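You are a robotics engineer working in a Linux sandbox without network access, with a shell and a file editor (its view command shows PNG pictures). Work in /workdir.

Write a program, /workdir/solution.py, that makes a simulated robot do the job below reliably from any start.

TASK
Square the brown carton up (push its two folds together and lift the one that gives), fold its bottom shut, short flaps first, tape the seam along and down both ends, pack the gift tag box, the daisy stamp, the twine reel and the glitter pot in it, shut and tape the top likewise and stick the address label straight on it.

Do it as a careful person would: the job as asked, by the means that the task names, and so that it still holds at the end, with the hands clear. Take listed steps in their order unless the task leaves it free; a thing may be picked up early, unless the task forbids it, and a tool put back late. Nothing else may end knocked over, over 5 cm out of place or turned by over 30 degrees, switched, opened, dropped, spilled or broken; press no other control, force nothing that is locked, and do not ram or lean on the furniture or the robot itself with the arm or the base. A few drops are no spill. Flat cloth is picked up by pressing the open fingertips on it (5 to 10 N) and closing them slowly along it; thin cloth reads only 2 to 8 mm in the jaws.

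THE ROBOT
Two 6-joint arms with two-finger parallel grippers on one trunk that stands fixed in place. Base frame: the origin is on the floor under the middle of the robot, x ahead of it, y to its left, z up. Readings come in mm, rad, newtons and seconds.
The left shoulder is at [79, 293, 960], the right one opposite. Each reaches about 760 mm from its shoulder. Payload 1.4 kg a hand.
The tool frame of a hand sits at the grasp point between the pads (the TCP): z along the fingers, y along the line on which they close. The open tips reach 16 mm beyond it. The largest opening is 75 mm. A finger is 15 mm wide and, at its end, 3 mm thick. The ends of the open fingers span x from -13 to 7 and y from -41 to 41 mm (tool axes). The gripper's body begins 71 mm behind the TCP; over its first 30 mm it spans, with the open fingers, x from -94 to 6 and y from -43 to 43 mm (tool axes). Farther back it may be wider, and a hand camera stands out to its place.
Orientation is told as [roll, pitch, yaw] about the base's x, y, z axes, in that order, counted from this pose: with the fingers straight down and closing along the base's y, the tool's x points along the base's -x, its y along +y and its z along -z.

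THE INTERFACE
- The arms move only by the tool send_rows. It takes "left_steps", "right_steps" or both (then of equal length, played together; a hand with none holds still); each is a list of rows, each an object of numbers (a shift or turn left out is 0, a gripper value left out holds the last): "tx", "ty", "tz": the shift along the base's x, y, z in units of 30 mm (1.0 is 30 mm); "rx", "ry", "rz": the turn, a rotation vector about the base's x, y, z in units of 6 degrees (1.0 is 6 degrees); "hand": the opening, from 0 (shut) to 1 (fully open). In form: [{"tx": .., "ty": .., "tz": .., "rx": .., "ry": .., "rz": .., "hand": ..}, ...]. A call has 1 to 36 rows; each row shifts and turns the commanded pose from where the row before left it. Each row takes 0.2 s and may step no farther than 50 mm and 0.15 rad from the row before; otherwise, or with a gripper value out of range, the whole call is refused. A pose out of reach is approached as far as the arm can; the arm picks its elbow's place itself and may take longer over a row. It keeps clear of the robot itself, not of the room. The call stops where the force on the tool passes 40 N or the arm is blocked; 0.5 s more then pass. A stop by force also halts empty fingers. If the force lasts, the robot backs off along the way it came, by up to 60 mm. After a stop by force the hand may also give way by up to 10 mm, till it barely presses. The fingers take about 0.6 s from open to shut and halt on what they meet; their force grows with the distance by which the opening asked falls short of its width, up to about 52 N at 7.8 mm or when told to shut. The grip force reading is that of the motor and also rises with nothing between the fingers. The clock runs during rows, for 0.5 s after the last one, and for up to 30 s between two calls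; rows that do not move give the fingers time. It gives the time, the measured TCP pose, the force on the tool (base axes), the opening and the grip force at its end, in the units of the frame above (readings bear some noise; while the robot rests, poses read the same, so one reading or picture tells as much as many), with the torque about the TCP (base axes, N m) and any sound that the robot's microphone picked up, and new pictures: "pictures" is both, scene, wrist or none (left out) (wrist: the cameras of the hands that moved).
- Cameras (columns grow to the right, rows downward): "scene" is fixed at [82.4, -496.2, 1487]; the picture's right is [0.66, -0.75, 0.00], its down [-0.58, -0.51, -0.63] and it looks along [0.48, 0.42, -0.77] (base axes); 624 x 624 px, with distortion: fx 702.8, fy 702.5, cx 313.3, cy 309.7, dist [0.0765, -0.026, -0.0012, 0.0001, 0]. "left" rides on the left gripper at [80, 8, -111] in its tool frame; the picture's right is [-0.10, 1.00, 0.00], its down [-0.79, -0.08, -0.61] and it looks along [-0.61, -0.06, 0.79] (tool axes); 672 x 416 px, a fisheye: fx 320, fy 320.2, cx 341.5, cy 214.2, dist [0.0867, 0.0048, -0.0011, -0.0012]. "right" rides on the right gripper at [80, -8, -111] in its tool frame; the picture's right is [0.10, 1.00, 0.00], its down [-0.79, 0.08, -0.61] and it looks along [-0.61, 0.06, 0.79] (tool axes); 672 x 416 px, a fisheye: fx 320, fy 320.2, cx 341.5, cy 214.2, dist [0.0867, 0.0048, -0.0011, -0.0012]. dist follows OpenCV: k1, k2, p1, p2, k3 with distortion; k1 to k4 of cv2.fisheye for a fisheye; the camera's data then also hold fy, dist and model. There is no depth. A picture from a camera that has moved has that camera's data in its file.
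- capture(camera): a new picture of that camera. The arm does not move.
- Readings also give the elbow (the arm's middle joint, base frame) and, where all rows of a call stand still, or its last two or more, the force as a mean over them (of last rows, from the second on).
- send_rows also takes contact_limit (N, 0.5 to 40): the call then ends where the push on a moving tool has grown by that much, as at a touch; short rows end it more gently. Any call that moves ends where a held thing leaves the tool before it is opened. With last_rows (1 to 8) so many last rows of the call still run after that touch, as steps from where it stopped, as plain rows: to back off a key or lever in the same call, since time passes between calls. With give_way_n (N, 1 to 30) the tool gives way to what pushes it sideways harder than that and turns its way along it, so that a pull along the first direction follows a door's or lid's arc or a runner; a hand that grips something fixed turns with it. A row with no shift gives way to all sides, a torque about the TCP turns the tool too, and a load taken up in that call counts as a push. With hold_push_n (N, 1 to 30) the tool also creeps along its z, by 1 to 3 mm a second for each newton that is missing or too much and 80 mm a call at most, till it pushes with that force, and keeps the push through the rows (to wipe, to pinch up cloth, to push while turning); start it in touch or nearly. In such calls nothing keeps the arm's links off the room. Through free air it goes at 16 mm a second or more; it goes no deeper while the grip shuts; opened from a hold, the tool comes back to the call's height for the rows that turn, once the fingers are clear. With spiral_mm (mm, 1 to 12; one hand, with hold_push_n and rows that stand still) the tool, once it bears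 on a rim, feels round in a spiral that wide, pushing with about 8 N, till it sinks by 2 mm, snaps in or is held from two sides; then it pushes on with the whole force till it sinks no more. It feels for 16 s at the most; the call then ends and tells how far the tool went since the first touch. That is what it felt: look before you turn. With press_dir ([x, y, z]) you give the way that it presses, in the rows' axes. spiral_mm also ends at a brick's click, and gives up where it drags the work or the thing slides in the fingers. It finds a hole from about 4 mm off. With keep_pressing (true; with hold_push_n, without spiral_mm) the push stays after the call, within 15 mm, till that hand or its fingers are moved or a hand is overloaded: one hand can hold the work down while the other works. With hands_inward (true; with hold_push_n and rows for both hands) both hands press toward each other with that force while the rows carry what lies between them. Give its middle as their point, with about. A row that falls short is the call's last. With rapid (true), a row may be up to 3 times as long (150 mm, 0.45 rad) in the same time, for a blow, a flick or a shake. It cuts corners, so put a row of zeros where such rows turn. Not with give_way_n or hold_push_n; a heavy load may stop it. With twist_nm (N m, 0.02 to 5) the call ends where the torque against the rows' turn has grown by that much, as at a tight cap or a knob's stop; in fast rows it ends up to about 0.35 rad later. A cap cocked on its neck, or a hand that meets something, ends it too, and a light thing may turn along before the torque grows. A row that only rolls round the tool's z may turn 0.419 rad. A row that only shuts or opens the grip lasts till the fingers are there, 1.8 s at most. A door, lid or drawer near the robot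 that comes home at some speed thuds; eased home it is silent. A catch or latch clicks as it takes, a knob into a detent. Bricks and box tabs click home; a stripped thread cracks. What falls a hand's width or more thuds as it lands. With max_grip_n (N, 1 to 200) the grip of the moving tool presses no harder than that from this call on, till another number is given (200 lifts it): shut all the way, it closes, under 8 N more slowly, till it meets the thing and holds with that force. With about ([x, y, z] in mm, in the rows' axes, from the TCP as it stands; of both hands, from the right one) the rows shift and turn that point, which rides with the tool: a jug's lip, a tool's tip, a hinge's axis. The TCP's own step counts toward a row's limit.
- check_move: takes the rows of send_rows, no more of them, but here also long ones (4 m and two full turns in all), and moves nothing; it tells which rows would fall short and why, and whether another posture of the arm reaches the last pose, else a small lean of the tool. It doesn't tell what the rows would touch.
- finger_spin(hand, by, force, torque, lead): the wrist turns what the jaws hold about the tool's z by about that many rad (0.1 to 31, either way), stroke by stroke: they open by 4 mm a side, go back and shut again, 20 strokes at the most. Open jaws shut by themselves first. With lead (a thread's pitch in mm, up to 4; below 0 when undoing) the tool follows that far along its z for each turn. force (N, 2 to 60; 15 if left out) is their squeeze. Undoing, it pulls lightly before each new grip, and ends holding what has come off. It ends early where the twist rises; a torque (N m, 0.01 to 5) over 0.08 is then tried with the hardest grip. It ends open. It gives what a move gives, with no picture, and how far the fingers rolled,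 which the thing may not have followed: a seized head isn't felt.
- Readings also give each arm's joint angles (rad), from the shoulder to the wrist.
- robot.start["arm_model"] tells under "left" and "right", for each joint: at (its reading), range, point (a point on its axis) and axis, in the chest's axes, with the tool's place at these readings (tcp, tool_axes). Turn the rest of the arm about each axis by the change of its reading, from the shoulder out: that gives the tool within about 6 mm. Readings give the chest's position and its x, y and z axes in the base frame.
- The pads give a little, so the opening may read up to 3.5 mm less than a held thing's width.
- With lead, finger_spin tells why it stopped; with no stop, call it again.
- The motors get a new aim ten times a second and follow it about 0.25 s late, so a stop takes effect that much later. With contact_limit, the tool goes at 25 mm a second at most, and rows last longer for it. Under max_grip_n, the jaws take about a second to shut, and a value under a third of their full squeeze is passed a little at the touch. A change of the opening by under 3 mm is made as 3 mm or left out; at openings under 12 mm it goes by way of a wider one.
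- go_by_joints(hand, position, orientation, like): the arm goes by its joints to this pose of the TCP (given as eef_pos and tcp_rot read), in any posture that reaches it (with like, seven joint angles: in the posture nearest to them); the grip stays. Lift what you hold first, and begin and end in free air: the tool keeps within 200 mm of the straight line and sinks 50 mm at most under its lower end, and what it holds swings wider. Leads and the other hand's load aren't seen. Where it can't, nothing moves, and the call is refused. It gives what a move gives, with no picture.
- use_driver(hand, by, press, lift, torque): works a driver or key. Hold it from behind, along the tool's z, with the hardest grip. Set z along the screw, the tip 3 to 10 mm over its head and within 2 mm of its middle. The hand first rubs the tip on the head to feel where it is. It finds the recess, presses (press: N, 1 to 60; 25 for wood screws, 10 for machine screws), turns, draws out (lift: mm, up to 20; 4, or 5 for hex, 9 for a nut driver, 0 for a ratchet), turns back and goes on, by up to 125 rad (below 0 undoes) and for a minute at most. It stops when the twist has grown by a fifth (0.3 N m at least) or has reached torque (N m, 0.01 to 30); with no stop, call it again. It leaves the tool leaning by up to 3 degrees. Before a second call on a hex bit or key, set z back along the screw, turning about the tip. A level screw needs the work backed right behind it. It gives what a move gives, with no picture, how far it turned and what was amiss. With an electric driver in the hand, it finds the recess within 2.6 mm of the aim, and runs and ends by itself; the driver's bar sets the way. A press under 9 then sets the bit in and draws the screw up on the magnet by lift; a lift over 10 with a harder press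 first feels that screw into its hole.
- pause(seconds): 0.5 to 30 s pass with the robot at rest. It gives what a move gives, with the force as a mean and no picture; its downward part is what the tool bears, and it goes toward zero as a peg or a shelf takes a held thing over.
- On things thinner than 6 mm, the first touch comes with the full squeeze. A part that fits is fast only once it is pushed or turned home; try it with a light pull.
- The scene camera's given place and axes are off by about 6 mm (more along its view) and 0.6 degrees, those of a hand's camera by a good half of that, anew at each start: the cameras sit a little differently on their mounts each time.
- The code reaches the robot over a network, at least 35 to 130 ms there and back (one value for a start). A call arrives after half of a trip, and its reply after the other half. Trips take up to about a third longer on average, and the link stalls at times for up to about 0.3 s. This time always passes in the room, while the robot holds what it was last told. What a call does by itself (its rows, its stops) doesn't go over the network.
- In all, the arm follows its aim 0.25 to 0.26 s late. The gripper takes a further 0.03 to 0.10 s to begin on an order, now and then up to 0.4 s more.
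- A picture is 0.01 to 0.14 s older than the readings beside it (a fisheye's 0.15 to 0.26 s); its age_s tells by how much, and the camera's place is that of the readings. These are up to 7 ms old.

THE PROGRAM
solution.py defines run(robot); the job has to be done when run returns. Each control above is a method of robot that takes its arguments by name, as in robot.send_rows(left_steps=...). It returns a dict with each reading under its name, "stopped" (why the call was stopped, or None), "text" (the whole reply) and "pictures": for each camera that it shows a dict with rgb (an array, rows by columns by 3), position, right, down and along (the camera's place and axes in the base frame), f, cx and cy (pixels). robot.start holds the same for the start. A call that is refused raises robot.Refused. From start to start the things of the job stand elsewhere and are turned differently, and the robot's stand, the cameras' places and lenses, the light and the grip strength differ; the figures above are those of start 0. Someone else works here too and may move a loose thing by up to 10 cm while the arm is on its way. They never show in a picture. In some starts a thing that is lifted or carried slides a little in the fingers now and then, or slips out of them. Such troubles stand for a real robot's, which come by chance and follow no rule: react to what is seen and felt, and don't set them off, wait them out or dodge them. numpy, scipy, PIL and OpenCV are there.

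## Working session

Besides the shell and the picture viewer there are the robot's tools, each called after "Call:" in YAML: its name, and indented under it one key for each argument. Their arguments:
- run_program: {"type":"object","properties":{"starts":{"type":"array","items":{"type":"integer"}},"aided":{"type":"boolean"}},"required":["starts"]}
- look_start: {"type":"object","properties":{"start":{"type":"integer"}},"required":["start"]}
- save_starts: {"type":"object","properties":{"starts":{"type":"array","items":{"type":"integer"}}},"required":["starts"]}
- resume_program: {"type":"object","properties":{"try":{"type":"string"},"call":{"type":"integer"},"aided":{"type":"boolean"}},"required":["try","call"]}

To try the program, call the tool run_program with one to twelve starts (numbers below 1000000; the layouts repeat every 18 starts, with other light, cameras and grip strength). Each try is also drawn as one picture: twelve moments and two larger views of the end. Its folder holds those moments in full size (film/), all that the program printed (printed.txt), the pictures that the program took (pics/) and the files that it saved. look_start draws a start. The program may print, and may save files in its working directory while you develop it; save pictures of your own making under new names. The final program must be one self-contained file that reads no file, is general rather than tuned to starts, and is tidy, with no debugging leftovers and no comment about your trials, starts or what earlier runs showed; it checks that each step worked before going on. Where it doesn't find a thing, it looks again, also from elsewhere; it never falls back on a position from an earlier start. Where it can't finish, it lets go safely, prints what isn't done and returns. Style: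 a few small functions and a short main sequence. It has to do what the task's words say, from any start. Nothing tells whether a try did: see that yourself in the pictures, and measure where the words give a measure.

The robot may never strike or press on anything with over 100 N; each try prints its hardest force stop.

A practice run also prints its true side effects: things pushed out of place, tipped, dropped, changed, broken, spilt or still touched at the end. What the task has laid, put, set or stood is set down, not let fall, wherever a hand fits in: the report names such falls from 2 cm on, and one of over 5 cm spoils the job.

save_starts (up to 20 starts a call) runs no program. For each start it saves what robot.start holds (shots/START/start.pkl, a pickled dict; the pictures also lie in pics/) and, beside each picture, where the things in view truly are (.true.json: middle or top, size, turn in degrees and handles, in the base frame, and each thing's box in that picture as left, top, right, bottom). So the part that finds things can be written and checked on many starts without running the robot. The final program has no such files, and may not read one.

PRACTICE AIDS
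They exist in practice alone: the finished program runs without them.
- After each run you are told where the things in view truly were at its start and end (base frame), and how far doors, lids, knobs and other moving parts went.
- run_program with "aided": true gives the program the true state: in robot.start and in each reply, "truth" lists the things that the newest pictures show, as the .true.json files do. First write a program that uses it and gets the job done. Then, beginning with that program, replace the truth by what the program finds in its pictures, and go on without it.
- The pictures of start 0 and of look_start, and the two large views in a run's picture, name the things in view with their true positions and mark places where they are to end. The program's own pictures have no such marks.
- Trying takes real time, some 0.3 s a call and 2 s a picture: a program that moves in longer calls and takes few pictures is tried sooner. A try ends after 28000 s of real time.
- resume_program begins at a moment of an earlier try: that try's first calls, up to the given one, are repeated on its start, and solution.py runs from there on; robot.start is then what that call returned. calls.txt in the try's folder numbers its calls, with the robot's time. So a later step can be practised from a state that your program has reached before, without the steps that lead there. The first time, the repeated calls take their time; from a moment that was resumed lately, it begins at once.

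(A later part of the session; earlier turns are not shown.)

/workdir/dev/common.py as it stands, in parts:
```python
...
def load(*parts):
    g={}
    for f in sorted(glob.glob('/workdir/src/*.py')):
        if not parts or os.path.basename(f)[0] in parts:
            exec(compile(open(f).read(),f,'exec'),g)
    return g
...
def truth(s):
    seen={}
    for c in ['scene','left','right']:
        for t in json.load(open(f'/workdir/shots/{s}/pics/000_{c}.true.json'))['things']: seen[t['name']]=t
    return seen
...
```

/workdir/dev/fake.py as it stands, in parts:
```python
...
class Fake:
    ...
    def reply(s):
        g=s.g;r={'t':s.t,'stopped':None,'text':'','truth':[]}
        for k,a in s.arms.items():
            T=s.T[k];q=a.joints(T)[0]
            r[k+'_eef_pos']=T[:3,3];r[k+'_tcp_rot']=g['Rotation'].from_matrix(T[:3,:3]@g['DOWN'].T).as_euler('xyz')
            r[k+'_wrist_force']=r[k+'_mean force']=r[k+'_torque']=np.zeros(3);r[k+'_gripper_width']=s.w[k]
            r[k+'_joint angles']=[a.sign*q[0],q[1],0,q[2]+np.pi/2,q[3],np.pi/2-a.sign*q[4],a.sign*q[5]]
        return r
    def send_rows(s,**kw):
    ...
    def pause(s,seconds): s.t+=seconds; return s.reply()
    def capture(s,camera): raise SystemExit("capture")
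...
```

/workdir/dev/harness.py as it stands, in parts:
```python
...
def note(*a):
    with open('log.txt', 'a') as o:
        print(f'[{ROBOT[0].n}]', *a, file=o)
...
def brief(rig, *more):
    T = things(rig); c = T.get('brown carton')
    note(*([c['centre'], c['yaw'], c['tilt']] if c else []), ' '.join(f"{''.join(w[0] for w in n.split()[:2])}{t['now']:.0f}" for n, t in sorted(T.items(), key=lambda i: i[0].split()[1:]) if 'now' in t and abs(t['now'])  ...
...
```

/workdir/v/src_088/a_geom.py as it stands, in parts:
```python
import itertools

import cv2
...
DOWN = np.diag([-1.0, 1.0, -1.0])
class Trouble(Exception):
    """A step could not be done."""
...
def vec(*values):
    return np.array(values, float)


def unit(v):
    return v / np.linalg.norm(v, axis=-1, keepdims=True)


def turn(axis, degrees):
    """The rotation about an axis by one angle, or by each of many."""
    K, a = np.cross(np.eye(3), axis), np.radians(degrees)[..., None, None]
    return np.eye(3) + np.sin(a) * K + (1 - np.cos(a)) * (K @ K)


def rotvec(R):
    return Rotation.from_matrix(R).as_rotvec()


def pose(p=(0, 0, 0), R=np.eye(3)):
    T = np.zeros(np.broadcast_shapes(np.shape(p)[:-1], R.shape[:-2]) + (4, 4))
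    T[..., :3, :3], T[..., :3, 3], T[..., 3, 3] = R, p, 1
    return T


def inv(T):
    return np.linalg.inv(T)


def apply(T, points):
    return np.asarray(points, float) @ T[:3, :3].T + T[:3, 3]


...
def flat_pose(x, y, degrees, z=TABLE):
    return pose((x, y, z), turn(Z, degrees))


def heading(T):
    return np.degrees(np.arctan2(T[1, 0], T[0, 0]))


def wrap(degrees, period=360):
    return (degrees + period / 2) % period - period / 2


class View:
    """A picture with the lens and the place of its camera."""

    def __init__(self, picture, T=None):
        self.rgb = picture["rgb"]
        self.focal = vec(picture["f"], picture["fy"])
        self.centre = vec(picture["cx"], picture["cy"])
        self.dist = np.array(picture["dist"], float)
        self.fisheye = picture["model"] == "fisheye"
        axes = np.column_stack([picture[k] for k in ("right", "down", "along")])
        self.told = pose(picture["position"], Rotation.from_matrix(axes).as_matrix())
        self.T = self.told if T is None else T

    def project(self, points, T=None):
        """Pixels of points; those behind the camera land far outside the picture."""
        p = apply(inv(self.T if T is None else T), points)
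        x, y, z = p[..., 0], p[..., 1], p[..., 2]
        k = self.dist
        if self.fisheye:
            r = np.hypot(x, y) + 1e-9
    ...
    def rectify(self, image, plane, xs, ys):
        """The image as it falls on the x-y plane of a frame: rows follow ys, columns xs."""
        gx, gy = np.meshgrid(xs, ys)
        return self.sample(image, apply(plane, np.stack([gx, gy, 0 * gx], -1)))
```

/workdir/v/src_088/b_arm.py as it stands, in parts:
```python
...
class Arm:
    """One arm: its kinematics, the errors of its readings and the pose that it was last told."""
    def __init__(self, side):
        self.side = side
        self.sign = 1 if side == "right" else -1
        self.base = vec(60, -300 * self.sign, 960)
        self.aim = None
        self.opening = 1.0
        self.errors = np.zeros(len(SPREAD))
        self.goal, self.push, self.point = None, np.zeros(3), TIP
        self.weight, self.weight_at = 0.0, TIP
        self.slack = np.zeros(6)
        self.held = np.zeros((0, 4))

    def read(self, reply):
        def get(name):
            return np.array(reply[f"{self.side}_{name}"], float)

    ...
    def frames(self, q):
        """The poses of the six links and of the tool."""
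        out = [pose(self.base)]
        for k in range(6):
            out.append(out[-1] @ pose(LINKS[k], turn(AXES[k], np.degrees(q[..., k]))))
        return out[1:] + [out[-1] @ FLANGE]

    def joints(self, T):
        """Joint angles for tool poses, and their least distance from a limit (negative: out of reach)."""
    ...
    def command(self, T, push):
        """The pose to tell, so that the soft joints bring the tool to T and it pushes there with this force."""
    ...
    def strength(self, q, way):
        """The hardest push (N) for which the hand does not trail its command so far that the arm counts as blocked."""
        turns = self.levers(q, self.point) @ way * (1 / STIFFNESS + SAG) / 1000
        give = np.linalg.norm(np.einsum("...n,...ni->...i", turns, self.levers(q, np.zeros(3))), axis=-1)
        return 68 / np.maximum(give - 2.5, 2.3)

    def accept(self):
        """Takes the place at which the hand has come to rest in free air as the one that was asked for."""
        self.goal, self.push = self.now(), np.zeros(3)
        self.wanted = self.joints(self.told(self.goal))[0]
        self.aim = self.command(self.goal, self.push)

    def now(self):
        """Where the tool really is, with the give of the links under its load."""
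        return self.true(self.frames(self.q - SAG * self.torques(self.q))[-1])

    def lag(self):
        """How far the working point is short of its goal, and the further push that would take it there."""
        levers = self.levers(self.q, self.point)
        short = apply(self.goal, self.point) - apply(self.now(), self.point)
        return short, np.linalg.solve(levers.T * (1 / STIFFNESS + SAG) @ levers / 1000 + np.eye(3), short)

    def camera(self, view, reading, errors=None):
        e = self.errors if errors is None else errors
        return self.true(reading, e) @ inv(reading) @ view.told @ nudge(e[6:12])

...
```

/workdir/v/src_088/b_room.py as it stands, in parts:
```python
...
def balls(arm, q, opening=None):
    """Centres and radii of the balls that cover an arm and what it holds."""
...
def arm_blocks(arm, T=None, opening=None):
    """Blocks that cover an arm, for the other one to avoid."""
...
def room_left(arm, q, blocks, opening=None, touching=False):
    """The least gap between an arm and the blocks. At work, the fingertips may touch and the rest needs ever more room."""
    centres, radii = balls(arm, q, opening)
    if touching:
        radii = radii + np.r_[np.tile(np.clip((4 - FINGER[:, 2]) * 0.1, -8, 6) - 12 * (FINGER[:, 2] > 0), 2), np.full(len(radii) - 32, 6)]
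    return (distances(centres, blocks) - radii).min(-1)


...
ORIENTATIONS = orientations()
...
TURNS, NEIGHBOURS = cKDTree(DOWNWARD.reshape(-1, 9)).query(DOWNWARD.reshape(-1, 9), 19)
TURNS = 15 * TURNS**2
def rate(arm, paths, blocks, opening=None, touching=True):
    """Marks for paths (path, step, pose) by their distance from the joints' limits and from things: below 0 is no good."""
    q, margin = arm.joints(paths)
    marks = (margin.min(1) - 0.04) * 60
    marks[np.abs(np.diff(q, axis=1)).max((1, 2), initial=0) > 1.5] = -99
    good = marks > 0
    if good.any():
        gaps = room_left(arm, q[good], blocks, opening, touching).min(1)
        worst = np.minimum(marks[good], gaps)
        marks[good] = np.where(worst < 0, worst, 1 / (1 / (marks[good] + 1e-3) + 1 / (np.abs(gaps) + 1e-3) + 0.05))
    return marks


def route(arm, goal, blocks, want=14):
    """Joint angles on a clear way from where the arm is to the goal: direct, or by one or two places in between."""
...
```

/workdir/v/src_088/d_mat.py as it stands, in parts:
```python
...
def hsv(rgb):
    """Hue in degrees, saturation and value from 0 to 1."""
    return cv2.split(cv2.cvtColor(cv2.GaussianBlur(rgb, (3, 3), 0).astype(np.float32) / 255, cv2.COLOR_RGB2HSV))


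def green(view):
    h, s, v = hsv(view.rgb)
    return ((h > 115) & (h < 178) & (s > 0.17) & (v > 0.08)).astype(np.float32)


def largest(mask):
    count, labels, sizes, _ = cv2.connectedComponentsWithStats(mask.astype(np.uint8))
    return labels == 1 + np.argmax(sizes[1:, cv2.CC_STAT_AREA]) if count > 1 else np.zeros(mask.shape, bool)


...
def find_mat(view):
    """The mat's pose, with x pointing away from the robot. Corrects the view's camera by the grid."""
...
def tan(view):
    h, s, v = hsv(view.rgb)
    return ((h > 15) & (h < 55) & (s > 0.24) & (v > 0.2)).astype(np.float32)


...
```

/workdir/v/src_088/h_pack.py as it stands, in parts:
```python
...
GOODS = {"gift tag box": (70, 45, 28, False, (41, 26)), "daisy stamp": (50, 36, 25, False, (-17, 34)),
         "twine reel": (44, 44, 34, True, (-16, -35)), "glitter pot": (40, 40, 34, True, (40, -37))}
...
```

View /workdir/v/a.png

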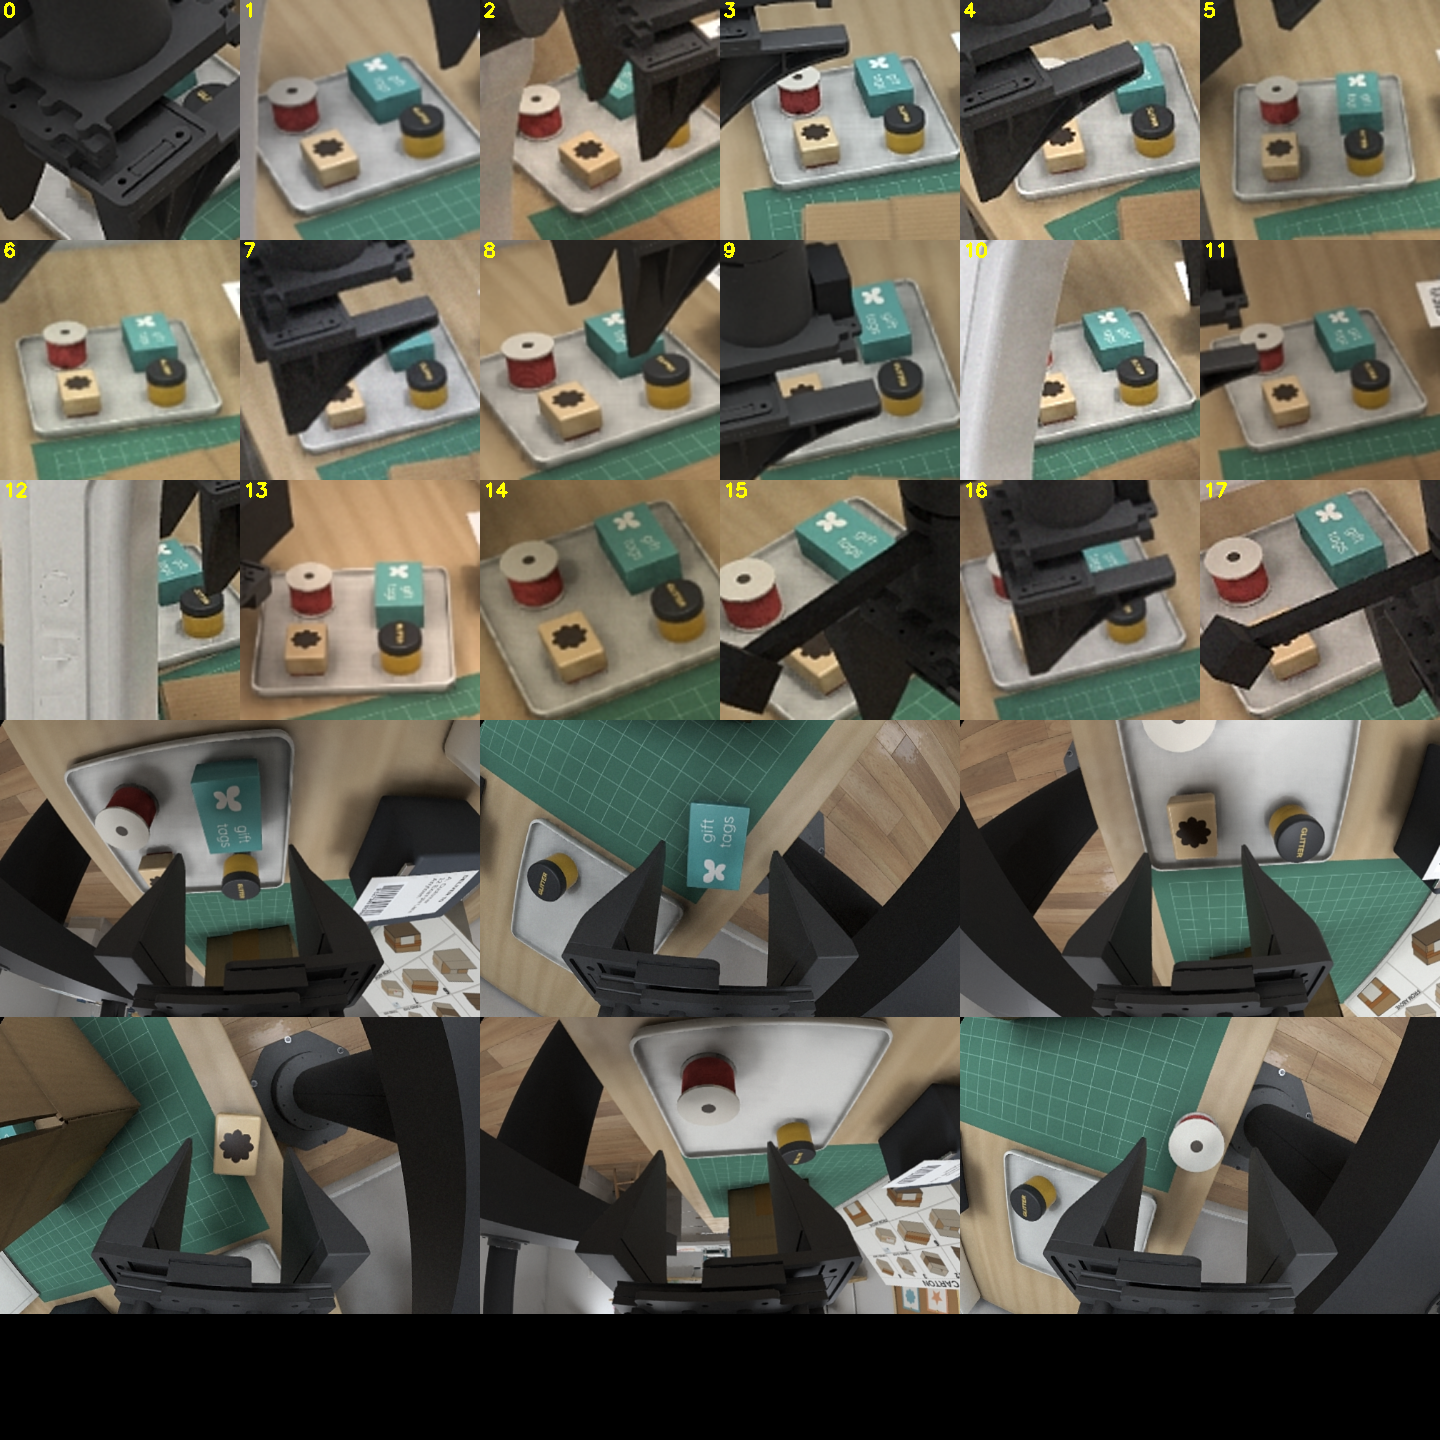

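```bash
cd /workdir; python3 - <<'E'
import re
s=open('src/a_geom.py').read()
s=s.replace("import itertools\n","import copy\nimport itertools\n")
s=s.replace('''def wrap(degrees, period=360):
    return (degrees + period / 2) % period - period / 2
''','''def wrap(degrees, period=360):
    return (degrees + period / 2) % period - period / 2


def between(A, B, share):
    R = Rotation.from_rotvec(share * rotvec(B[:3, :3] @ A[:3, :3].T)).as_matrix() @ A[:3, :3]
    return pose(A[:3, 3] + share * (B[:3, 3] - A[:3, 3]), R)


def slide(start, goal, shares):
    return np.array([between(start, goal, share) for share in shares])


def gap(A, B):
    """Distance (mm) and angle (degrees) from one pose to another."""
    return vec(np.linalg.norm(B[:3, 3] - A[:3, 3]), np.degrees(np.linalg.norm(rotvec(B[:3, :3] @ A[:3, :3].T))))


def within(A, B, mm, degrees):
    return (gap(A, B) < (mm, degrees)).all()
''')
s=s.replace('''        self.T = self.told if T is None else T
''','''        self.T = self.told if T is None else T
        self.clear = np.ones(self.rgb.shape[:2], np.float32)

    def cover(self, centres, radii):
        """Marks the parts of the picture that these balls hide."""
        for pixel, size in zip(self.project(centres), radii * self.focal[0] / np.linalg.norm(centres - self.T[:3, 3], axis=1)):
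            cv2.circle(self.clear, tuple(map(int, pixel)), int(size), 0, -1)
''')
open('src/a_geom.py','w').write(s)

s=open('src/b_arm.py').read()
s=s.replace('''        self.held = np.zeros((0, 4))
''','''        self.held, self.taken_at = np.zeros((0, 4)), None
''')
open('src/b_arm.py','w').write(s)

s=open('src/b_room.py').read()
s=s.replace('''    good = marks > 0
    if good.any():
        gaps = room_left(arm, q[good], blocks, opening, touching).min(1)
        worst = np.minimum(marks[good], gaps)
''','''    good = marks > (0 if (marks > 1).sum() > 20 else -2)
    marks[~good] -= 50
    if good.any():
        gaps = room_left(arm, q[good], blocks, opening, touching).min(1)
        worst = np.minimum(marks[good], gaps)
''').replace("1 / (1 / (marks[good] + 1e-3) + 1","1 / (1 / (np.abs(marks[good]) + 1e-3) + 1")
s+='''

# A plan is (merit, mark, path): the mark tells how much room the path leaves, the merit also counts what it costs.

def best(arm, paths, blocks, opening, cost=0):
    """The plan for the best of many paths for a hand at work."""
    marks = rate(arm, paths, blocks, opening)
    merits = np.where(marks > 0, 100 + marks - cost, marks - np.asarray(cost) / 10)
    k = np.argmax(merits)
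    return merits[k], marks[k], paths[k]


def cheapest(costs, stiffness):
    """The total cost and the chain of neighbouring tool axes, one a step, that costs least."""
    totals, sources = costs[:, 0], []
    for cost in costs.T[1:]:
        ways = totals[NEIGHBOURS] + stiffness * TURNS
        sources.append(np.take_along_axis(NEIGHBOURS, ways.argmin(1)[:, None], 1)[:, 0])
        totals = ways.min(1) + cost
    chosen = [totals.argmin()]
    for source in reversed(sources):
        chosen.insert(0, source[chosen[0]])
    return totals.min(), chosen


def smoothest(arm, poses, blocks, opening, costs, stiffness=1):
    """The plan that takes at each step one of the poses (axes, step), keeping clear and turning little."""
    steps = np.arange(poses.shape[1])
    blocks = [[(T[k] if T.ndim > 2 else T, half) for T, half in blocks] for k in steps]
    marks = np.column_stack([rate(arm, poses[:, k:k + 1], blocks[k], opening) for k in steps])
    costs = costs + np.where(marks > 0, 10 / (np.abs(marks) + 0.5), 30 - 20 * marks)
    for _ in range(25):
        total, chosen = cheapest(costs, stiffness)
        path, marked = poses[chosen, steps], marks[chosen, steps]
        turns = {k: rate(arm, slide(poses[chosen[k - 1], k], path[k], (0.3, 0.7))[None], blocks[k], opening)[0] for k in steps[1:] if chosen[k] != chosen[k - 1]}
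        cuts = [k for k, mark in turns.items() if mark < 0.7 * marked[k - 1:k + 1].min()]
        if not cuts or marked.min() < -3:
            break
        for k in cuts:
            costs[chosen[k - 1:k + 1], (k - 1, k)] += 2
    return 100 - total - 10 * len(cuts), min([*marked, *turns.values()]), path


def near(wanted, degrees):
    """The tool axes within an angle of the wanted ones, and how far off each is."""
    offs = np.degrees(np.linalg.norm(rotvec(ORIENTATIONS @ wanted.T), axis=1))
    return np.concatenate([[wanted], ORIENTATIONS[offs < degrees]]), np.r_[0, offs[offs < degrees]]


def weakness(arm, T, push, way=-Z):
    """By how many newtons a hand in these poses falls short of pushing so hard."""
    return np.maximum(push - arm.strength(arm.joints(T)[0], way), 0)


def lifted(T):
    return pose(40 * Z) @ T @ pose(-20 * Z)
'''
open('src/b_room.py','w').write(s)
E
cat > src/c_rig.py <<'E'


# ---------------------------------------------------------------- moving

def row(A, B, opening):
    step = [*(B[:3, 3] - A[:3, 3]) / 30, *np.degrees(rotvec(B[:3, :3] @ A[:3, :3].T)) / 6, opening]
    return dict(zip(("tx", "ty", "tz", "rx", "ry", "rz", "hand"), map(float, step)))


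def with_push(goal):
    return goal if isinstance(goal, tuple) else (goal, np.zeros(3))


class Rig:
    """The robot with both arms, and what it knows of the room."""

    def __init__(self, robot):
        self.robot = robot
        self.left, self.right = self.arms = Arm("left"), Arm("right")
        self.mat = self.scene_camera = self.carton = None
        self.room, self.places, self.packed, self.sounds = {}, {}, {}, ""
        self.least = -2.5
        self.take(robot.start)

    def take(self, reply):
        self.reply = reply
        self.sounds += "".join(line for line in reply["text"].splitlines() if line.startswith("heard:"))
        for arm in self.arms:
            arm.read(reply)

    def expect(self, fact, otherwise):
        if not fact:
            raise Trouble(otherwise)

    def adopt(self, arm, merit, mark, path):
        """The path of a plan, if it leaves room enough."""
        note("plan", arm.side, round(merit, 1), round(mark, 1))
        if mark < self.least:
            raise Trouble(f"the {arm.side} hand cannot get at its work")
        return path

    def choose(self, arm, paths, things, opening, cost=0):
        return self.adopt(arm, *best(arm, paths, self.fixtures(*things), opening, cost))

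    def play(self, tracks, **options):
        """Sends poses, one a row, for one or both arms. Returns why it was stopped, if it was."""
        rows = {arm: [] for arm in tracks}
        for poses in zip(*tracks.values()):
            n = int(np.max([gap(arm.aim, T) / vec(48, 8.3) for arm, T in zip(tracks, poses)])) + 1
            for arm, T in zip(tracks, poses):
                rows[arm] += [row(between(arm.aim, T, k / n), between(arm.aim, T, (k + 1) / n), arm.opening) for k in range(n)]
                arm.aim = T
        for first in range(0, len(rows[arm]), 36):
            self.take(self.robot.send_rows(**{arm.side + "_steps": rows[arm][first:first + 36] for arm in tracks}, **options))
            if self.reply["stopped"]:
                note("STOPPED", self.reply["stopped"])
                for arm in self.arms:
                    arm.push = np.zeros(3)
                    arm.accept()
                    arm.aim = arm.reading
                return self.reply["stopped"]
        return None

    def follow(self, paths, speed=30, **options):
        """Moves arms through true poses, each alone or with the force to push with, at speed mm a row."""
        tracks = {arm: [] for arm in paths}
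        for goals in zip(*[map(with_push, path) for path in paths.values()]):
            far = np.max([(*gap(arm.goal, T), np.linalg.norm(push - arm.push)) for arm, (T, push) in zip(paths, goals)], axis=0)
            n = int(max(far[0] / speed, far[1] / min(speed / 3, 6.5), far[2] / 3)) + 1
            for arm, (T, push) in zip(paths, goals):
                start, before = arm.goal, arm.push
                tracks[arm] += [arm.command(between(start, T, k / n), before + (push - before) * k / n) for k in range(1, n + 1)]
        return self.play(tracks, **options)

    def go(self, paths, speed=30, **options):
        """Like follow, where a stop means that something went wrong."""
        stopped = self.follow(paths, speed, **options)
        self.expect(not stopped, f"a hand was stopped: {stopped}")

    def move(self, goals, speed=30, within=None):
        """Moves hands through free air, and goes on correcting till they are within so many mm."""
        for _ in range(4):
            self.go({arm: [T] for arm, T in goals.items()}, speed)
            for arm in goals:
                arm.accept()
            if not within or all(gap(arm.goal, T)[0] < within for arm, T in goals.items()):
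                break

    def work(self, paths, speed=10, within=5, most=7):
        """Follows paths of (pose, push) against a resistance, mending each push by up to so many newtons as the hand lags."""
        extras = {arm: np.zeros(3) for arm in paths}
        for goals in zip(*paths.values()):
            for _ in range(3):
                self.go({arm: [(T, push + extras[arm])] for arm, (T, push) in zip(paths, goals)}, speed)
                lags = {arm: arm.lag() for arm in paths}
                for arm, (_, more) in lags.items():
                    extras[arm] = (extras[arm] + 0.8 * more) / max(np.linalg.norm(extras[arm] + 0.8 * more) / most, 1)
                if all(np.linalg.norm(short) < within for short, _ in lags.values()):
                    break
            brief(self, *[x for arm in paths for x in (arm.side[0], lags[arm][0], arm.push)])

    def other(self, arm):
        return self.arms[arm is self.left]

    def fixtures(self, *things, but=()):
        """The blocks of the room, with these further ones."""
        return [part for name, group in self.room.items() if name not in but for part in group] + list(things)

    def around(self, arm, *things):
        """All that an arm has to keep clear of on its way: the room, the carton, the other arm and these blocks."""
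        return self.fixtures(*arm_blocks(self.other(arm)), *(self.carton.blocks() if self.carton else ()), *things)

    def travel(self, arm, goal, things=(), speed=40, within=None):
        """Takes a hand to a pose by a clear way."""
        q, path = arm.joints(arm.goal)[0], []
        for via in route(arm, goal, self.around(arm, *things)):
            count = int(np.abs(via - q).max() / 0.04) + 1
            poses = arm.frames(q + (via - q) * np.linspace(0, 1, count + 1)[1:, None])[-1]
            for T, following in zip(poses, [*poses[1:], None]):
                far = following is None or gap(path[-1] if path else arm.goal, following) / vec(speed, 6.5)
                if np.max(far) >= 1:
                    path.append(T)
            q = via
        self.go({arm: path}, speed)
        arm.accept()
        if within and gap(arm.goal, goal)[0] > within:
            self.move({arm: goal}, within=within)

    def grip(self, openings, rows=3, **options):
        for arm, opening in openings.items():
            arm.opening = opening
        self.play({arm: [arm.aim] * rows for arm in openings}, **options)

    def wait(self, seconds):
        self.take(self.robot.pause(seconds=seconds))

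    def park(self, *arms):
        self.move({arm: pose((270, -arm.sign * 300, 1010), turn(Y, -15) @ DOWN) for arm in arms}, speed=45)

    def rest(self, *arms):
        """Takes hands out of the way: to the clear place that lies farthest to their own side."""
        for arm in arms:
            poses = np.array([pose(arm.base, turn(Z, -arm.sign * out)) @ pose((220, 0, 70), turn(Y, -20) @ DOWN) for out in range(60, -21, -10)])
            goal = poses[np.argmax(np.minimum(room_left(arm, arm.joints(poses)[0], self.around(arm)), 40))]
            if not within(arm.goal, goal, 30, 10):
                self.travel(arm, goal)

    def look(self, arm=None):
        """A picture of the scene camera or of a hand's camera, with the arms marked in it."""
        if arm is None:
            view = View(self.robot.capture(camera="scene")["pictures"]["scene"], self.scene_camera)
        else:
            self.wait(0.5)
            view = View(self.robot.capture(camera=arm.side)["pictures"][arm.side])
            view.T = arm.camera(view, arm.reading)
        for each in self.arms:
            centres, radii = balls(each, each.joints(each.now())[0], each.width / 75)
            apart = np.linalg.norm(centres - view.T[:3, 3], axis=1) > 3 * radii + 45
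            view.cover(centres[apart], radii[apart] + (1 if each is arm else 5))
        return view


class Rehearsal(Rig):
    """A copy of the rig that only imagines its moves, and keeps the worst mark of its plans."""

    def __init__(self, rig, least):
        vars(self).update(copy.deepcopy({**vars(rig), "robot": None, "reply": None}), least=least, worst=99)

    def adopt(self, arm, merit, mark, path):
        self.worst = min(self.worst, mark)
        return super().adopt(arm, merit, mark, path)

    def follow(self, paths, *_, **__):
        for arm, path in paths.items():
            arm.goal = with_push(path[-1])[0]

    def move(self, goals, *_, **__):
        self.follow({arm: [T] for arm, T in goals.items()})

    def travel(self, arm, goal, things=(), **_):
        route(arm, goal, self.around(arm, *things))
        arm.goal = goal

    def skip(self, *_, **__):
        pass

    work = follow
    play = wait = expect = skip


def rehearsed(rig, options, step, enough=1.5):
    """The first of the options with which a step goes well in thought, or else the one with which it goes best."""
    least, chosen = rig.least + 1, None
    for option in options:
        trial = Rehearsal(rig, least)
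        try:
            step(trial, option)
        except Trouble:
            continue
        least, chosen = trial.worst, option
        if least > enough:
            break
    rig.expect(chosen is not None, "there is no place where the hands can do the work")
    note("rehearsed", step.__name__, [k for k, option in enumerate(options) if option is chosen], round(least, 1))
    return chosen
E
```

```text
(no output)
```

```bash
cd /workdir; cat > src/e_find.py <<'E'


# ---------------------------------------------------------------- finding things by their colours and shapes

def box(x0, x1, y0, y1):
    return vec([x0, y0], [x1, y0], [x1, y1], [x0, y1])


def disc(radius, at=(0, 0)):
    return at + radius * turn(Z, np.arange(0, 360, 10))[:, :2, 0]


def coloured(view, hues=(0, 360), saturations=(0, 1), values=(0, 1), gaps=1):
    """The pixels of a colour, with gaps of so many pixels closed."""
    h, s, v = hsv(view.rgb)
    mask = ((h - hues[0]) % 360 <= hues[1] - hues[0]) & (s >= saturations[0]) & (s <= saturations[1]) & (v >= values[0]) & (v <= values[1])
    return cv2.morphologyEx(np.uint8(mask), cv2.MORPH_CLOSE, cv2.getStructuringElement(cv2.MORPH_ELLIPSE, (int(gaps) | 1,) * 2)) > 0


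def layers_of(name, view, scale):
    """A thing as layers from the bottom up, each (the pixels of its colour, bottom, top, outline). Scale is in pixels a mm."""
    if name == "gun":
        blue, orange = coloured(view, (195, 290), (0.1, 1), (0.12, 1)), coloured(view, (12, 45), (0.55, 1), (0.25, 1))
        return [(blue, 14, 14, box(-153, -20, -28, -4)), (orange, -24, 24, disc(54, (37, 12))), (blue, 27, 27, disc(37, (37, 12)))]
    if name == "label":
        return [(coloured(view, saturations=(0, 0.3), values=(0.5, 1), gaps=9 * scale), 0, 0, box(-57, 57, -38, 38))]
    if name == "tray":
        return [(tan(view) + green(view) == 0, 6, 6, box(-90, 90, -90, 90))]
    if name == "flat carton":
        half = vec([127, 100], [51, 100], [51, 105], [-51, 105], [-51, 100], [-127, 100])
        return [(green(view) == 0, 4, 4, np.vstack([half, -half - (0, 150)]))]
    if name == "gift tag box":
        return [(coloured(view, (166, 205), (0.3, 1), (0.12, 1), 16 * scale), 0, 28, box(-35, 35, -22.5, 22.5))]
    if name == "daisy stamp":
        return [(coloured(view, (15, 55), (0.26, 0.7), (0.3, 1)), 4, 25, box(-25, 25, -18, 18)), (coloured(view, values=(0, 0.33)), 25, 25, disc(12))]
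    if name == "twine reel":
        return [(coloured(view, (-25, 14), (0.45, 1), (0.1, 1)), 2, 32, disc(20)), (coloured(view, saturations=(0, 0.3), values=(0.4, 1), gaps=10 * scale), 33, 34, disc(22))]
    return [(coloured(view, (30, 60), (0.62, 1), (0.2, 1)), 0, 23, disc(19)), (coloured(view, (0, 360), (0, 0.5), (0, 0.33), 7 * scale), 23, 34, disc(20))]


def match(view, name, guess, reach, angles, step, rim=8):
    """The pose near a guess in which a thing fits a picture best, and how well: 1 is perfect."""
    eye = apply(inv(guess), view.T[:3, 3])
    layers = layers_of(name, view, view.focal[0] / np.linalg.norm(eye))[::-1]
    level = layers[0][2]
    slices = [[eye[:2] + (outline @ turn(Z, angle)[:2, :2].T - eye[:2]) * ((eye[2] - level) / (eye[2] - np.linspace(bottom, top, 12)))[:, None, None]
               for _, bottom, top, outline in layers] for angle in angles]
    size = int((max(np.abs(part).max() for parts in slices for part in parts) + rim) / step) + 1
    span = step * np.arange(-size - int(reach / step), size + int(reach / step) + 1)
    charts = [view.rectify((2 * mask.astype(np.float32) - 1) * view.clear, guess @ pose(level * Z), span, span) for mask, *_ in layers]
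    ring, scores = cv2.getStructuringElement(cv2.MORPH_ELLIPSE, (2 * int(rim / step) + 1,) * 2), []
    for parts in slices:
        drawn, stamps = np.zeros((2 * size + 1,) * 2, np.uint8), []
        for part in parts:
            above = drawn.copy()
            for polygon in part:
                cv2.fillPoly(drawn, [np.int32(16 * (polygon / step + size))], 1, shift=4)
            shape = np.float32(drawn - above)
            stamps.append(2 * shape - cv2.dilate(shape, ring) - 0.7 * cv2.erode(shape, ring))
        scores.append(sum(cv2.matchTemplate(chart, stamp, cv2.TM_CCORR) for chart, stamp in zip(charts, stamps)) / np.abs(stamps).sum())
    scores = np.array(scores)
    top = np.unravel_index(scores.argmax(), scores.shape)
    nearby = tuple(slice(max(i - 3, 0), i + 4) for i in top)
    k, row, column = np.array(ndimage.center_of_mass(np.maximum(scores[nearby] - scores[top] + 0.02, 0))) + [part.start for part in nearby]
    return guess @ flat_pose(span[size] + step * column, span[size] + step * row, np.interp(k, range(len(angles)), angles), 0), scores[top]


def spot(view, name, guess, reach=150):
    """Searches a picture for a thing, first widely and then finely."""
    widest = {"twine reel": 0, "glitter pot": 0, "gift tag box": 90, "daisy stamp": 90}.get(name, 40)
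    place, _ = match(view, name, guess, reach, np.arange(-widest, widest + 1, 5), 2)
    return match(view, name, place, 8, np.arange(-6, 7) if widest else [0], 0.8)


def find_leaflet(view, mat):
    """The frame of the leaflet's lower edge."""
    xs, ys = np.arange(90, 300, 2.0), np.arange(-120, 160, 5.0)
    white = view.rectify(coloured(view, saturations=(0, 0.22), values=(0.4, 1)).astype(np.float32), mat, xs, ys)
    edge = xs[np.argmax(cv2.blur(white, (5, 1)) > 0.7, axis=1)] - 3
    slope, place = stats.siegelslopes(edge, ys)
    return mat @ flat_pose(place, 0, -np.degrees(np.arctan(slope)), 0)
E
cd dev; cat > t56.py <<'E'
from common import *
import time
g=load();g['note']=print;globals().update(g)
LAY=pickle.load(open('layouts.pkl','rb'))
G={'gun':(0,-320,29),'label':(80,310,75),'tray':(-100,320,0),'flat carton':(-55,60,0)}
TN={'gun':'blue tape gun','label':'address label','tray':'picking tray','flat carton':'brown carton'}
for s in map(int,sys.argv[1].split(',')):
    st=start(s);v=View(st['pictures']['scene']);t=truth(s);mat=find_mat(v)
    for sd in('left','right'):
        a=Arm(sd);a.read(st);c,r=balls(a,a.q);v.cover(c,r+10)
    out=[];t0=time.time()
    for n in [*G,*GOODS]:
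        guess=mat@pose(G[n]) if n in G else P['tray']@pose(4*Z,turn(Z,90))
        T,q=spot(v,n,guess);P={**(P if n!='gun' else {}),n:T};tr=t.get(TN.get(n,n))
        e='%.0f,%.0f,%.0f'%(*(T[:2,3]-tr['centre'][:2]),wrap(heading(T)-tr['yaw'],90)*(n not in('twine reel','glitter pot'))) if tr else '?'
        out.append(f'{n.split()[0]} {e} q{q:.2f}')
    print(s,' | '.join(out),'t%.0f'%(time.time()-t0))
if len(sys.argv)>2:
  import types
  for f in sorted(glob.glob('/workdir/runs/083*/s_*above.pkl')):
    s=pickle.load(open(f,'rb'));v=View.__new__(View);v.__dict__.update(s['view']);v.clear=np.ones(v.rgb.shape[:2],np.float32);out=[]
    for n in GOODS:
        if n in s['truth'] and s['truth'][n]['foot_top_z'][0]<745.5:
            tr=s['truth'][n];c=vec(*tr['centre'])+(-11,1,0);T,q=spot(v,n,flat_pose(c[0]+20,c[1]-30,0,tr['foot_top_z'][0]),110)
            out.append(f'{n.split()[0]} %.0f,%.0f,%.0f q{q:.2f}'%(*(T[:2,3]-c[:2]),wrap(heading(T)-tr['yaw'],180)*(n not in('twine reel','glitter pot'))))
    print(os.path.basename(f),' | '.join(out))
E
export OMP_NUM_THREADS=1; (python3 t56.py 0,1,2,3,4,5,6,7,8 > /tmp/a0 &  python3 t56.py 9,10,11,12,13,14,15,16,17 w > /tmp/a3; wait); cat /tmp/a0 /tmp/a3
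```

```text
0 gun ? q0.73 | label -4,-13,-0 q0.82 | tray 157,28,3 q0.23 | flat ? q0.83 | gift 60,-87,-40 q0.16 | daisy 198,-34,1 q0.36 | twine 299,-27,0 q0.26 | glitter 242,35,0 q0.32 t1
1 gun ? q0.73 | label 151,-125,33 q0.36 | tray -1,-14,-0 q0.49 | flat -3,-2,2 q0.82 | gift -4,-2,-6 q0.57 | daisy -4,-7,-11 q0.48 | twine 116,-59,-0 q0.22 | glitter -6,-2,-0 q0.56 t1
2 gun ? q0.77 | label 141,68,3 q0.54 | tray 6,-2,-0 q0.23 | flat 3,9,0 q0.77 | gift -11,-85,-31 q0.22 | daisy 3,0,-4 q0.65 | twine -10,-145,-0 q0.31 | glitter 99,-53,-0 q0.27 t1
3 gun ? q0.55 | label 11,-0,0 q0.59 | tray 13,-3,-1 q0.60 | flat 9,2,1 q0.87 | gift 8,-5,-5 q0.59 | daisy -70,-24,4 q0.43 | twine 11,-3,-0 q0.45 | glitter 8,1,-0 q0.63 t1
4 gun ? q0.77 | label 15,-6,-1 q0.78 | tray 17,-9,-1 q0.35 | flat ? q0.79 | gift 16,2,1 q0.39 | daisy 88,-46,-7 q0.38 | twine 75,-175,-0 q0.33 | glitter 17,-4,-0 q0.68 t1
5 gun ? q0.59 | label 2,-3,-1 q0.77 | tray 3,-5,0 q0.52 | flat -0,1,0 q0.78 | gift -1,4,-0 q0.53 | daisy 3,-4,2 q0.78 | twine 2,-1,0 q0.55 | glitter -1,-1,0 q0.56 t1
6 gun ? q0.73 | label -7,6,-1 q0.61 | tray -5,-3,-0 q0.50 | flat -1,7,1 q0.77 | gift -5,15,-6 q0.46 | daisy -4,7,-6 q0.57 | twine -6,9,-0 q0.54 | glitter -6,10,-0 q0.59 t1
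7 gun ? q0.71 | label 13,1,1 q0.65 | tray 16,-5,-2 q0.36 | flat ? q0.82 | gift -138,-67,-2 q0.23 | daisy 169,-40,4 q0.42 | twine 165,-170,-0 q0.31 | glitter 12,5,-0 q0.58 t1
8 gun ? q0.70 | label -3,1,1 q0.64 | tray -3,-5,-0 q0.48 | flat 1,1,2 q0.74 | gift 4,6,-4 q0.25 | daisy -4,-1,-5 q0.70 | twine -5,1,-0 q0.60 | glitter -4,4,-0 q0.57 t1
9 gun ? q0.51 | label -1,2,1 q0.84 | tray 2,-4,-0 q0.31 | flat 1,5,1 q0.82 | gift -2,4,1 q0.40 | daisy 155,-32,-1 q0.39 | twine 108,-135,-0 q0.37 | glitter -0,3,-0 q0.45 t1
10 gun ? q0.77 | label 139,-162,-36 q0.46 | tray -1,-14,0 q0.28 | flat -2,-9,2 q0.76 | gift -3,-9,-8 q0.46 | daisy 145,-33,2 q0.37 | twine 85,-171,0 q0.28 | glitter -5,-8,0 q0.61 t1
11 gun ? q0.72 | label -6,-8,0 q0.87 | tray -3,-13,-0 q0.43 | flat -3,-10,-0 q0.78 | gift -2,5,-12 q0.35 | daisy -6,-10,-2 q0.78 | twine 111,-141,-0 q0.34 | glitter -5,-6,-0 q0.59 t1
12 gun ? q0.75 | label 153,25,3 q0.50 | tray -141,140,-12 q0.20 | flat 18,2,1 q0.73 | gift -188,23,-12 q0.16 | daisy -47,259,11 q0.29 | twine -72,202,-0 q0.16 | glitter -175,291,-0 q0.19 t1
13 gun ? q0.80 | label 17,-43,2 q0.80 | tray 19,-37,2 q0.40 | flat 12,-19,2 q0.79 | gift -147,-27,3 q0.17 | daisy 27,-39,1 q0.75 | twine 29,-44,0 q0.59 | glitter 18,-33,0 q0.66 t1
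14 gun ? q0.56 | label 8,-5,0 q0.90 | tray 14,-11,-0 q0.42 | flat 8,-7,0 q0.81 | gift -137,-143,-7 q0.08 | daisy 8,-5,2 q0.81 | twine 7,-4,-0 q0.65 | glitter 5,-2,-0 q0.68 t1
15 gun ? q0.81 | label 161,-126,27 q0.40 | tray -154,-12,5 q0.17 | flat -3,-1,-0 q0.75 | gift -79,-125,-24 q0.22 | daisy -83,-44,4 q0.39 | twine -47,-134,0 q0.34 | glitter -102,-82,0 q0.23 t1
16 gun ? q0.62 | label -11,1,-1 q0.76 | tray -12,-8,0 q0.36 | flat -11,1,1 q0.85 | gift -78,-103,-7 q0.22 | daisy -86,-121,4 q0.38 | twine -44,-3,0 q0.37 | glitter -210,147,0 q0.39 t1
17 gun ? q0.66 | label 129,-123,37 q0.38 | tray 3,15,3 q0.20 | flat 4,8,1 q0.74 | gift -1,3,-6 q0.41 | daisy -74,-90,5 q0.27 | twine -0,9,0 q0.48 | glitter -198,88,0 q0.27 t1
s_01_above.pkl gift -1,0,-1 q0.84 | daisy -86,-14,32 q0.31 | twine -0,-1,0 q0.48 | glitter -1,-1,-0 q0.74
s_03_above.pkl gift -1,-1,1 q0.89 | daisy -90,-78,-60 q0.35 | twine 36,-138,0 q0.46 | glitter -3,0,-0 q0.78
s_05_above.pkl gift 27,-114,16 q-0.09 | daisy -1,-2,0 q0.83 | twine 39,-95,0 q0.46 | glitter -1,-2,-0 q0.70
s_07_above.pkl gift 27,-32,68 q0.11 | daisy -2,-1,-7 q0.53 | twine -34,-130,0 q0.44 | glitter -77,-136,0 q0.45
s_09_above.pkl gift -95,-132,9 q-0.12 | twine -1,-1,0 q0.42 | glitter -2,-2,0 q0.59
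s_11_above.pkl gift -18,58,-79 q0.08 | twine 97,66,-0 q0.42 | glitter -2,0,0 q0.77
s_13_above.pkl gift -95,-132,5 q-0.12 | twine 123,-25,-0 q0.13 | glitter -2,-2,0 q0.77
s_15_above.pkl gift -12,60,-79 q0.08 | twine -87,84,-0 q0.00 | glitter 3,-2,-0 q0.67
```

```bash
cd /workdir/dev; cat > t57.py <<'E'
from common import *
g=load();g['note']=print;globals().update(g)
def H(c): return cv2.cvtColor(np.float32(c).reshape(1,1,3)/255,cv2.COLOR_RGB2HSV).ravel()
def f(c): h=H(c);return '%3.0f,%.2f,%.2f'%tuple(h)
REF=vec(62,122,96)
def row(tag,v,t,off):
    m=np.median(v.rgb[largest(green(v)>0)],0);gain=REF/m
    out=[]
    for n,dz,side,o in(('gift tag box',14,0,(14,0)),('daisy stamp',12,0,(0,21)),('daisy stamp',12,0,(0,0)),('twine reel',17,0,(13,0)),('twine reel',-3,1,0),('glitter pot',17,0,(12,0)),('glitter pot',-7,1,0)):
        if n not in t: out.append(' '*13);continue
        c=vec(*t[n]['centre'])+off+dz*Z
        c=c+(20*unit((v.T[:3,3]-c)*(1,1,0)) if side else turn(Z,t[n]['yaw']-90)@vec(*o,0))
        px=np.int32(v.project(c)+.5)
        if not(2<px[0]<v.rgb.shape[1]-2 and 2<px[1]<v.rgb.shape[0]-2): out.append(' '*13);continue
        out.append(f(np.median(v.rgb[px[1]-1:px[1]+2,px[0]-1:px[0]+2].reshape(-1,3),0)*gain))
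    print(tag,m.astype(int),f(m),'|',' | '.join(out))
for s in (1,3,5,6,8,11,13,14):
    st=start(s);v=View(st['pictures']['scene']);t=truth(s);mat=find_mat(v)
    c=vec(*t['glitter pot']['centre']);T,q=spot(v,'glitter pot',flat_pose(*c[:2],0,744),50)
    row('%2d'%s,v,t,(T[:3,3]-c)*(1,1,0))
for fn in sorted(glob.glob('/workdir/runs/083*/s_*above.pkl'))[:6]:
    s=pickle.load(open(fn,'rb'));v=View.__new__(View);v.__dict__.update(s['view']);row('w ',v,{k:x for k,x in s['truth'].items() if x.get('foot_top_z',[0])[0]<745.5},vec(-12,0,0))
for s in range(18):
    print(s,[ (f(np.median(View(p).rgb[largest(green(View(p))>0)],0)),int(green(View(p)).sum()/1000)) if green(View(p)).sum()>500 else None for p in start(s)['pictures'].values()])
E
python3 t57.py
```

```text
 1 [ 80 126 110] 159,0.37,0.49 | 169,0.51,0.61 |  82,0.26,0.76 |  95,0.16,0.23 | 130,0.17,0.55 |   7,0.55,0.29 | 166,0.23,0.23 |  60,0.64,0.42
 3 [ 81 132 114] 159,0.39,0.52 | 170,0.50,0.63 |  86,0.25,0.77 |  95,0.16,0.23 | 138,0.18,0.57 |   6,0.51,0.36 | 164,0.22,0.23 |  59,0.64,0.44
 5 [ 84 132 109] 151,0.36,0.52 | 171,0.50,0.54 |  81,0.27,0.54 |  95,0.15,0.17 | 138,0.18,0.59 |   7,0.54,0.28 | 161,0.22,0.17 |  61,0.67,0.34
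 6 [ 87 137 111] 149,0.36,0.54 | 169,0.49,0.62 |  89,0.24,0.75 |  91,0.23,0.24 | 141,0.18,0.70 |   6,0.51,0.37 | 169,0.25,0.23 |  60,0.64,0.42
 8 [ 81 123 100] 147,0.34,0.48 | 170,0.50,0.61 |  86,0.25,0.76 |  92,0.19,0.24 | 142,0.19,0.78 |   7,0.55,0.32 | 162,0.22,0.23 |  59,0.65,0.44
11 [63 95 75] 142,0.34,0.37 | 171,0.51,0.60 |  82,0.25,0.82 |  87,0.18,0.23 | 143,0.18,0.84 |   7,0.49,0.39 | 165,0.20,0.22 |  58,0.66,0.45
13 [ 97 138 109] 138,0.30,0.54 | 170,0.50,0.62 |  84,0.27,0.52 |  64,0.34,0.23 |  79,0.28,0.47 |   6,0.51,0.26 | 166,0.24,0.20 |  61,0.66,0.40
14 [ 72 106  78] 131,0.32,0.42 | 169,0.50,0.49 |  82,0.27,0.71 |  84,0.19,0.19 | 145,0.20,0.66 |   4,0.55,0.32 | 172,0.22,0.20 |  59,0.67,0.42
w  [ 68 109  94] 158,0.38,0.43 | 167,0.49,0.44 | 123,0.21,0.14 | 128,0.16,0.15 | 137,0.18,0.83 |   7,0.69,0.17 | 167,0.20,0.27 |  57,0.68,0.39
w  [58 96 84] 161,0.40,0.38 | 170,0.55,0.55 | 160,0.19,0.24 | 156,0.16,0.23 | 146,0.18,0.23 | 153,0.18,0.23 | 167,0.20,0.23 |  55,0.67,0.47
w  [ 80 126 110] 159,0.37,0.49 | 163,0.21,0.27 |  70,0.32,0.47 |  41,0.61,0.06 |               |               | 165,0.23,0.32 |  58,0.61,0.31
w  [57 92 80] 159,0.38,0.36 |               |  89,0.24,0.98 | 126,0.11,0.29 |               |               |               | 159,0.18,0.29
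w  [ 73 113  98] 157,0.35,0.44 | 114,0.15,0.13 |               |               | 141,0.19,0.75 |  10,0.63,0.20 | 164,0.23,0.24 |  59,0.66,0.44
w  [ 71 116 102] 161,0.39,0.45 |               |               |               | 140,0.17,0.77 |   6,0.54,0.49 | 166,0.18,0.24 |  58,0.65,0.46
0 [('154,0.37,0.43', 35), ('149,0.35,0.49', 15), ('153,0.35,0.44', 18)]
1 [('159,0.37,0.49', 21), ('162,0.41,0.46', 24), ('160,0.40,0.40', 20)]
2 [('142,0.31,0.49', 21), ('145,0.34,0.39', 26), ('145,0.33,0.35', 16)]
3 [('159,0.39,0.52', 25), ('152,0.34,0.45', 19), ('152,0.34,0.44', 14)]
4 [('154,0.36,0.51', 26), ('151,0.35,0.44', 12), ('152,0.34,0.42', 10)]
5 [('151,0.36,0.52', 23), ('150,0.36,0.41', 11), ('156,0.37,0.57', 26)]
6 [('149,0.36,0.54', 22), ('152,0.36,0.55', 19), ('150,0.36,0.42', 16)]
7 [('162,0.36,0.51', 22), ('157,0.35,0.49', 16), ('162,0.38,0.40', 10)]
8 [('147,0.34,0.48', 24), ('148,0.33,0.43', 21), ('153,0.36,0.48', 12)]
9 [('153,0.37,0.42', 32), ('159,0.38,0.44', 18), ('155,0.38,0.48', 14)]
10 [('153,0.36,0.56', 21), ('157,0.38,0.48', 33), ('146,0.36,0.55', 24)]
11 [('142,0.34,0.37', 24), ('141,0.30,0.46', 14), ('146,0.33,0.35', 11)]
12 [('151,0.37,0.49', 24), ('154,0.36,0.41', 25), ('159,0.37,0.37', 18)]
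13 [('138,0.30,0.54', 24), ('141,0.31,0.62', 16), ('147,0.32,0.58', 18)]
14 [('131,0.32,0.42', 34), ('131,0.32,0.42', 11), ('141,0.33,0.47', 21)]
15 [('144,0.34,0.45', 29), ('144,0.34,0.54', 18), ('150,0.38,0.43', 11)]
16 [('153,0.34,0.45', 25), ('161,0.38,0.39', 24), ('157,0.37,0.42', 18)]
17 [('145,0.32,0.42', 31), ('148,0.31,0.46', 25), ('148,0.33,0.40', 21)]
```

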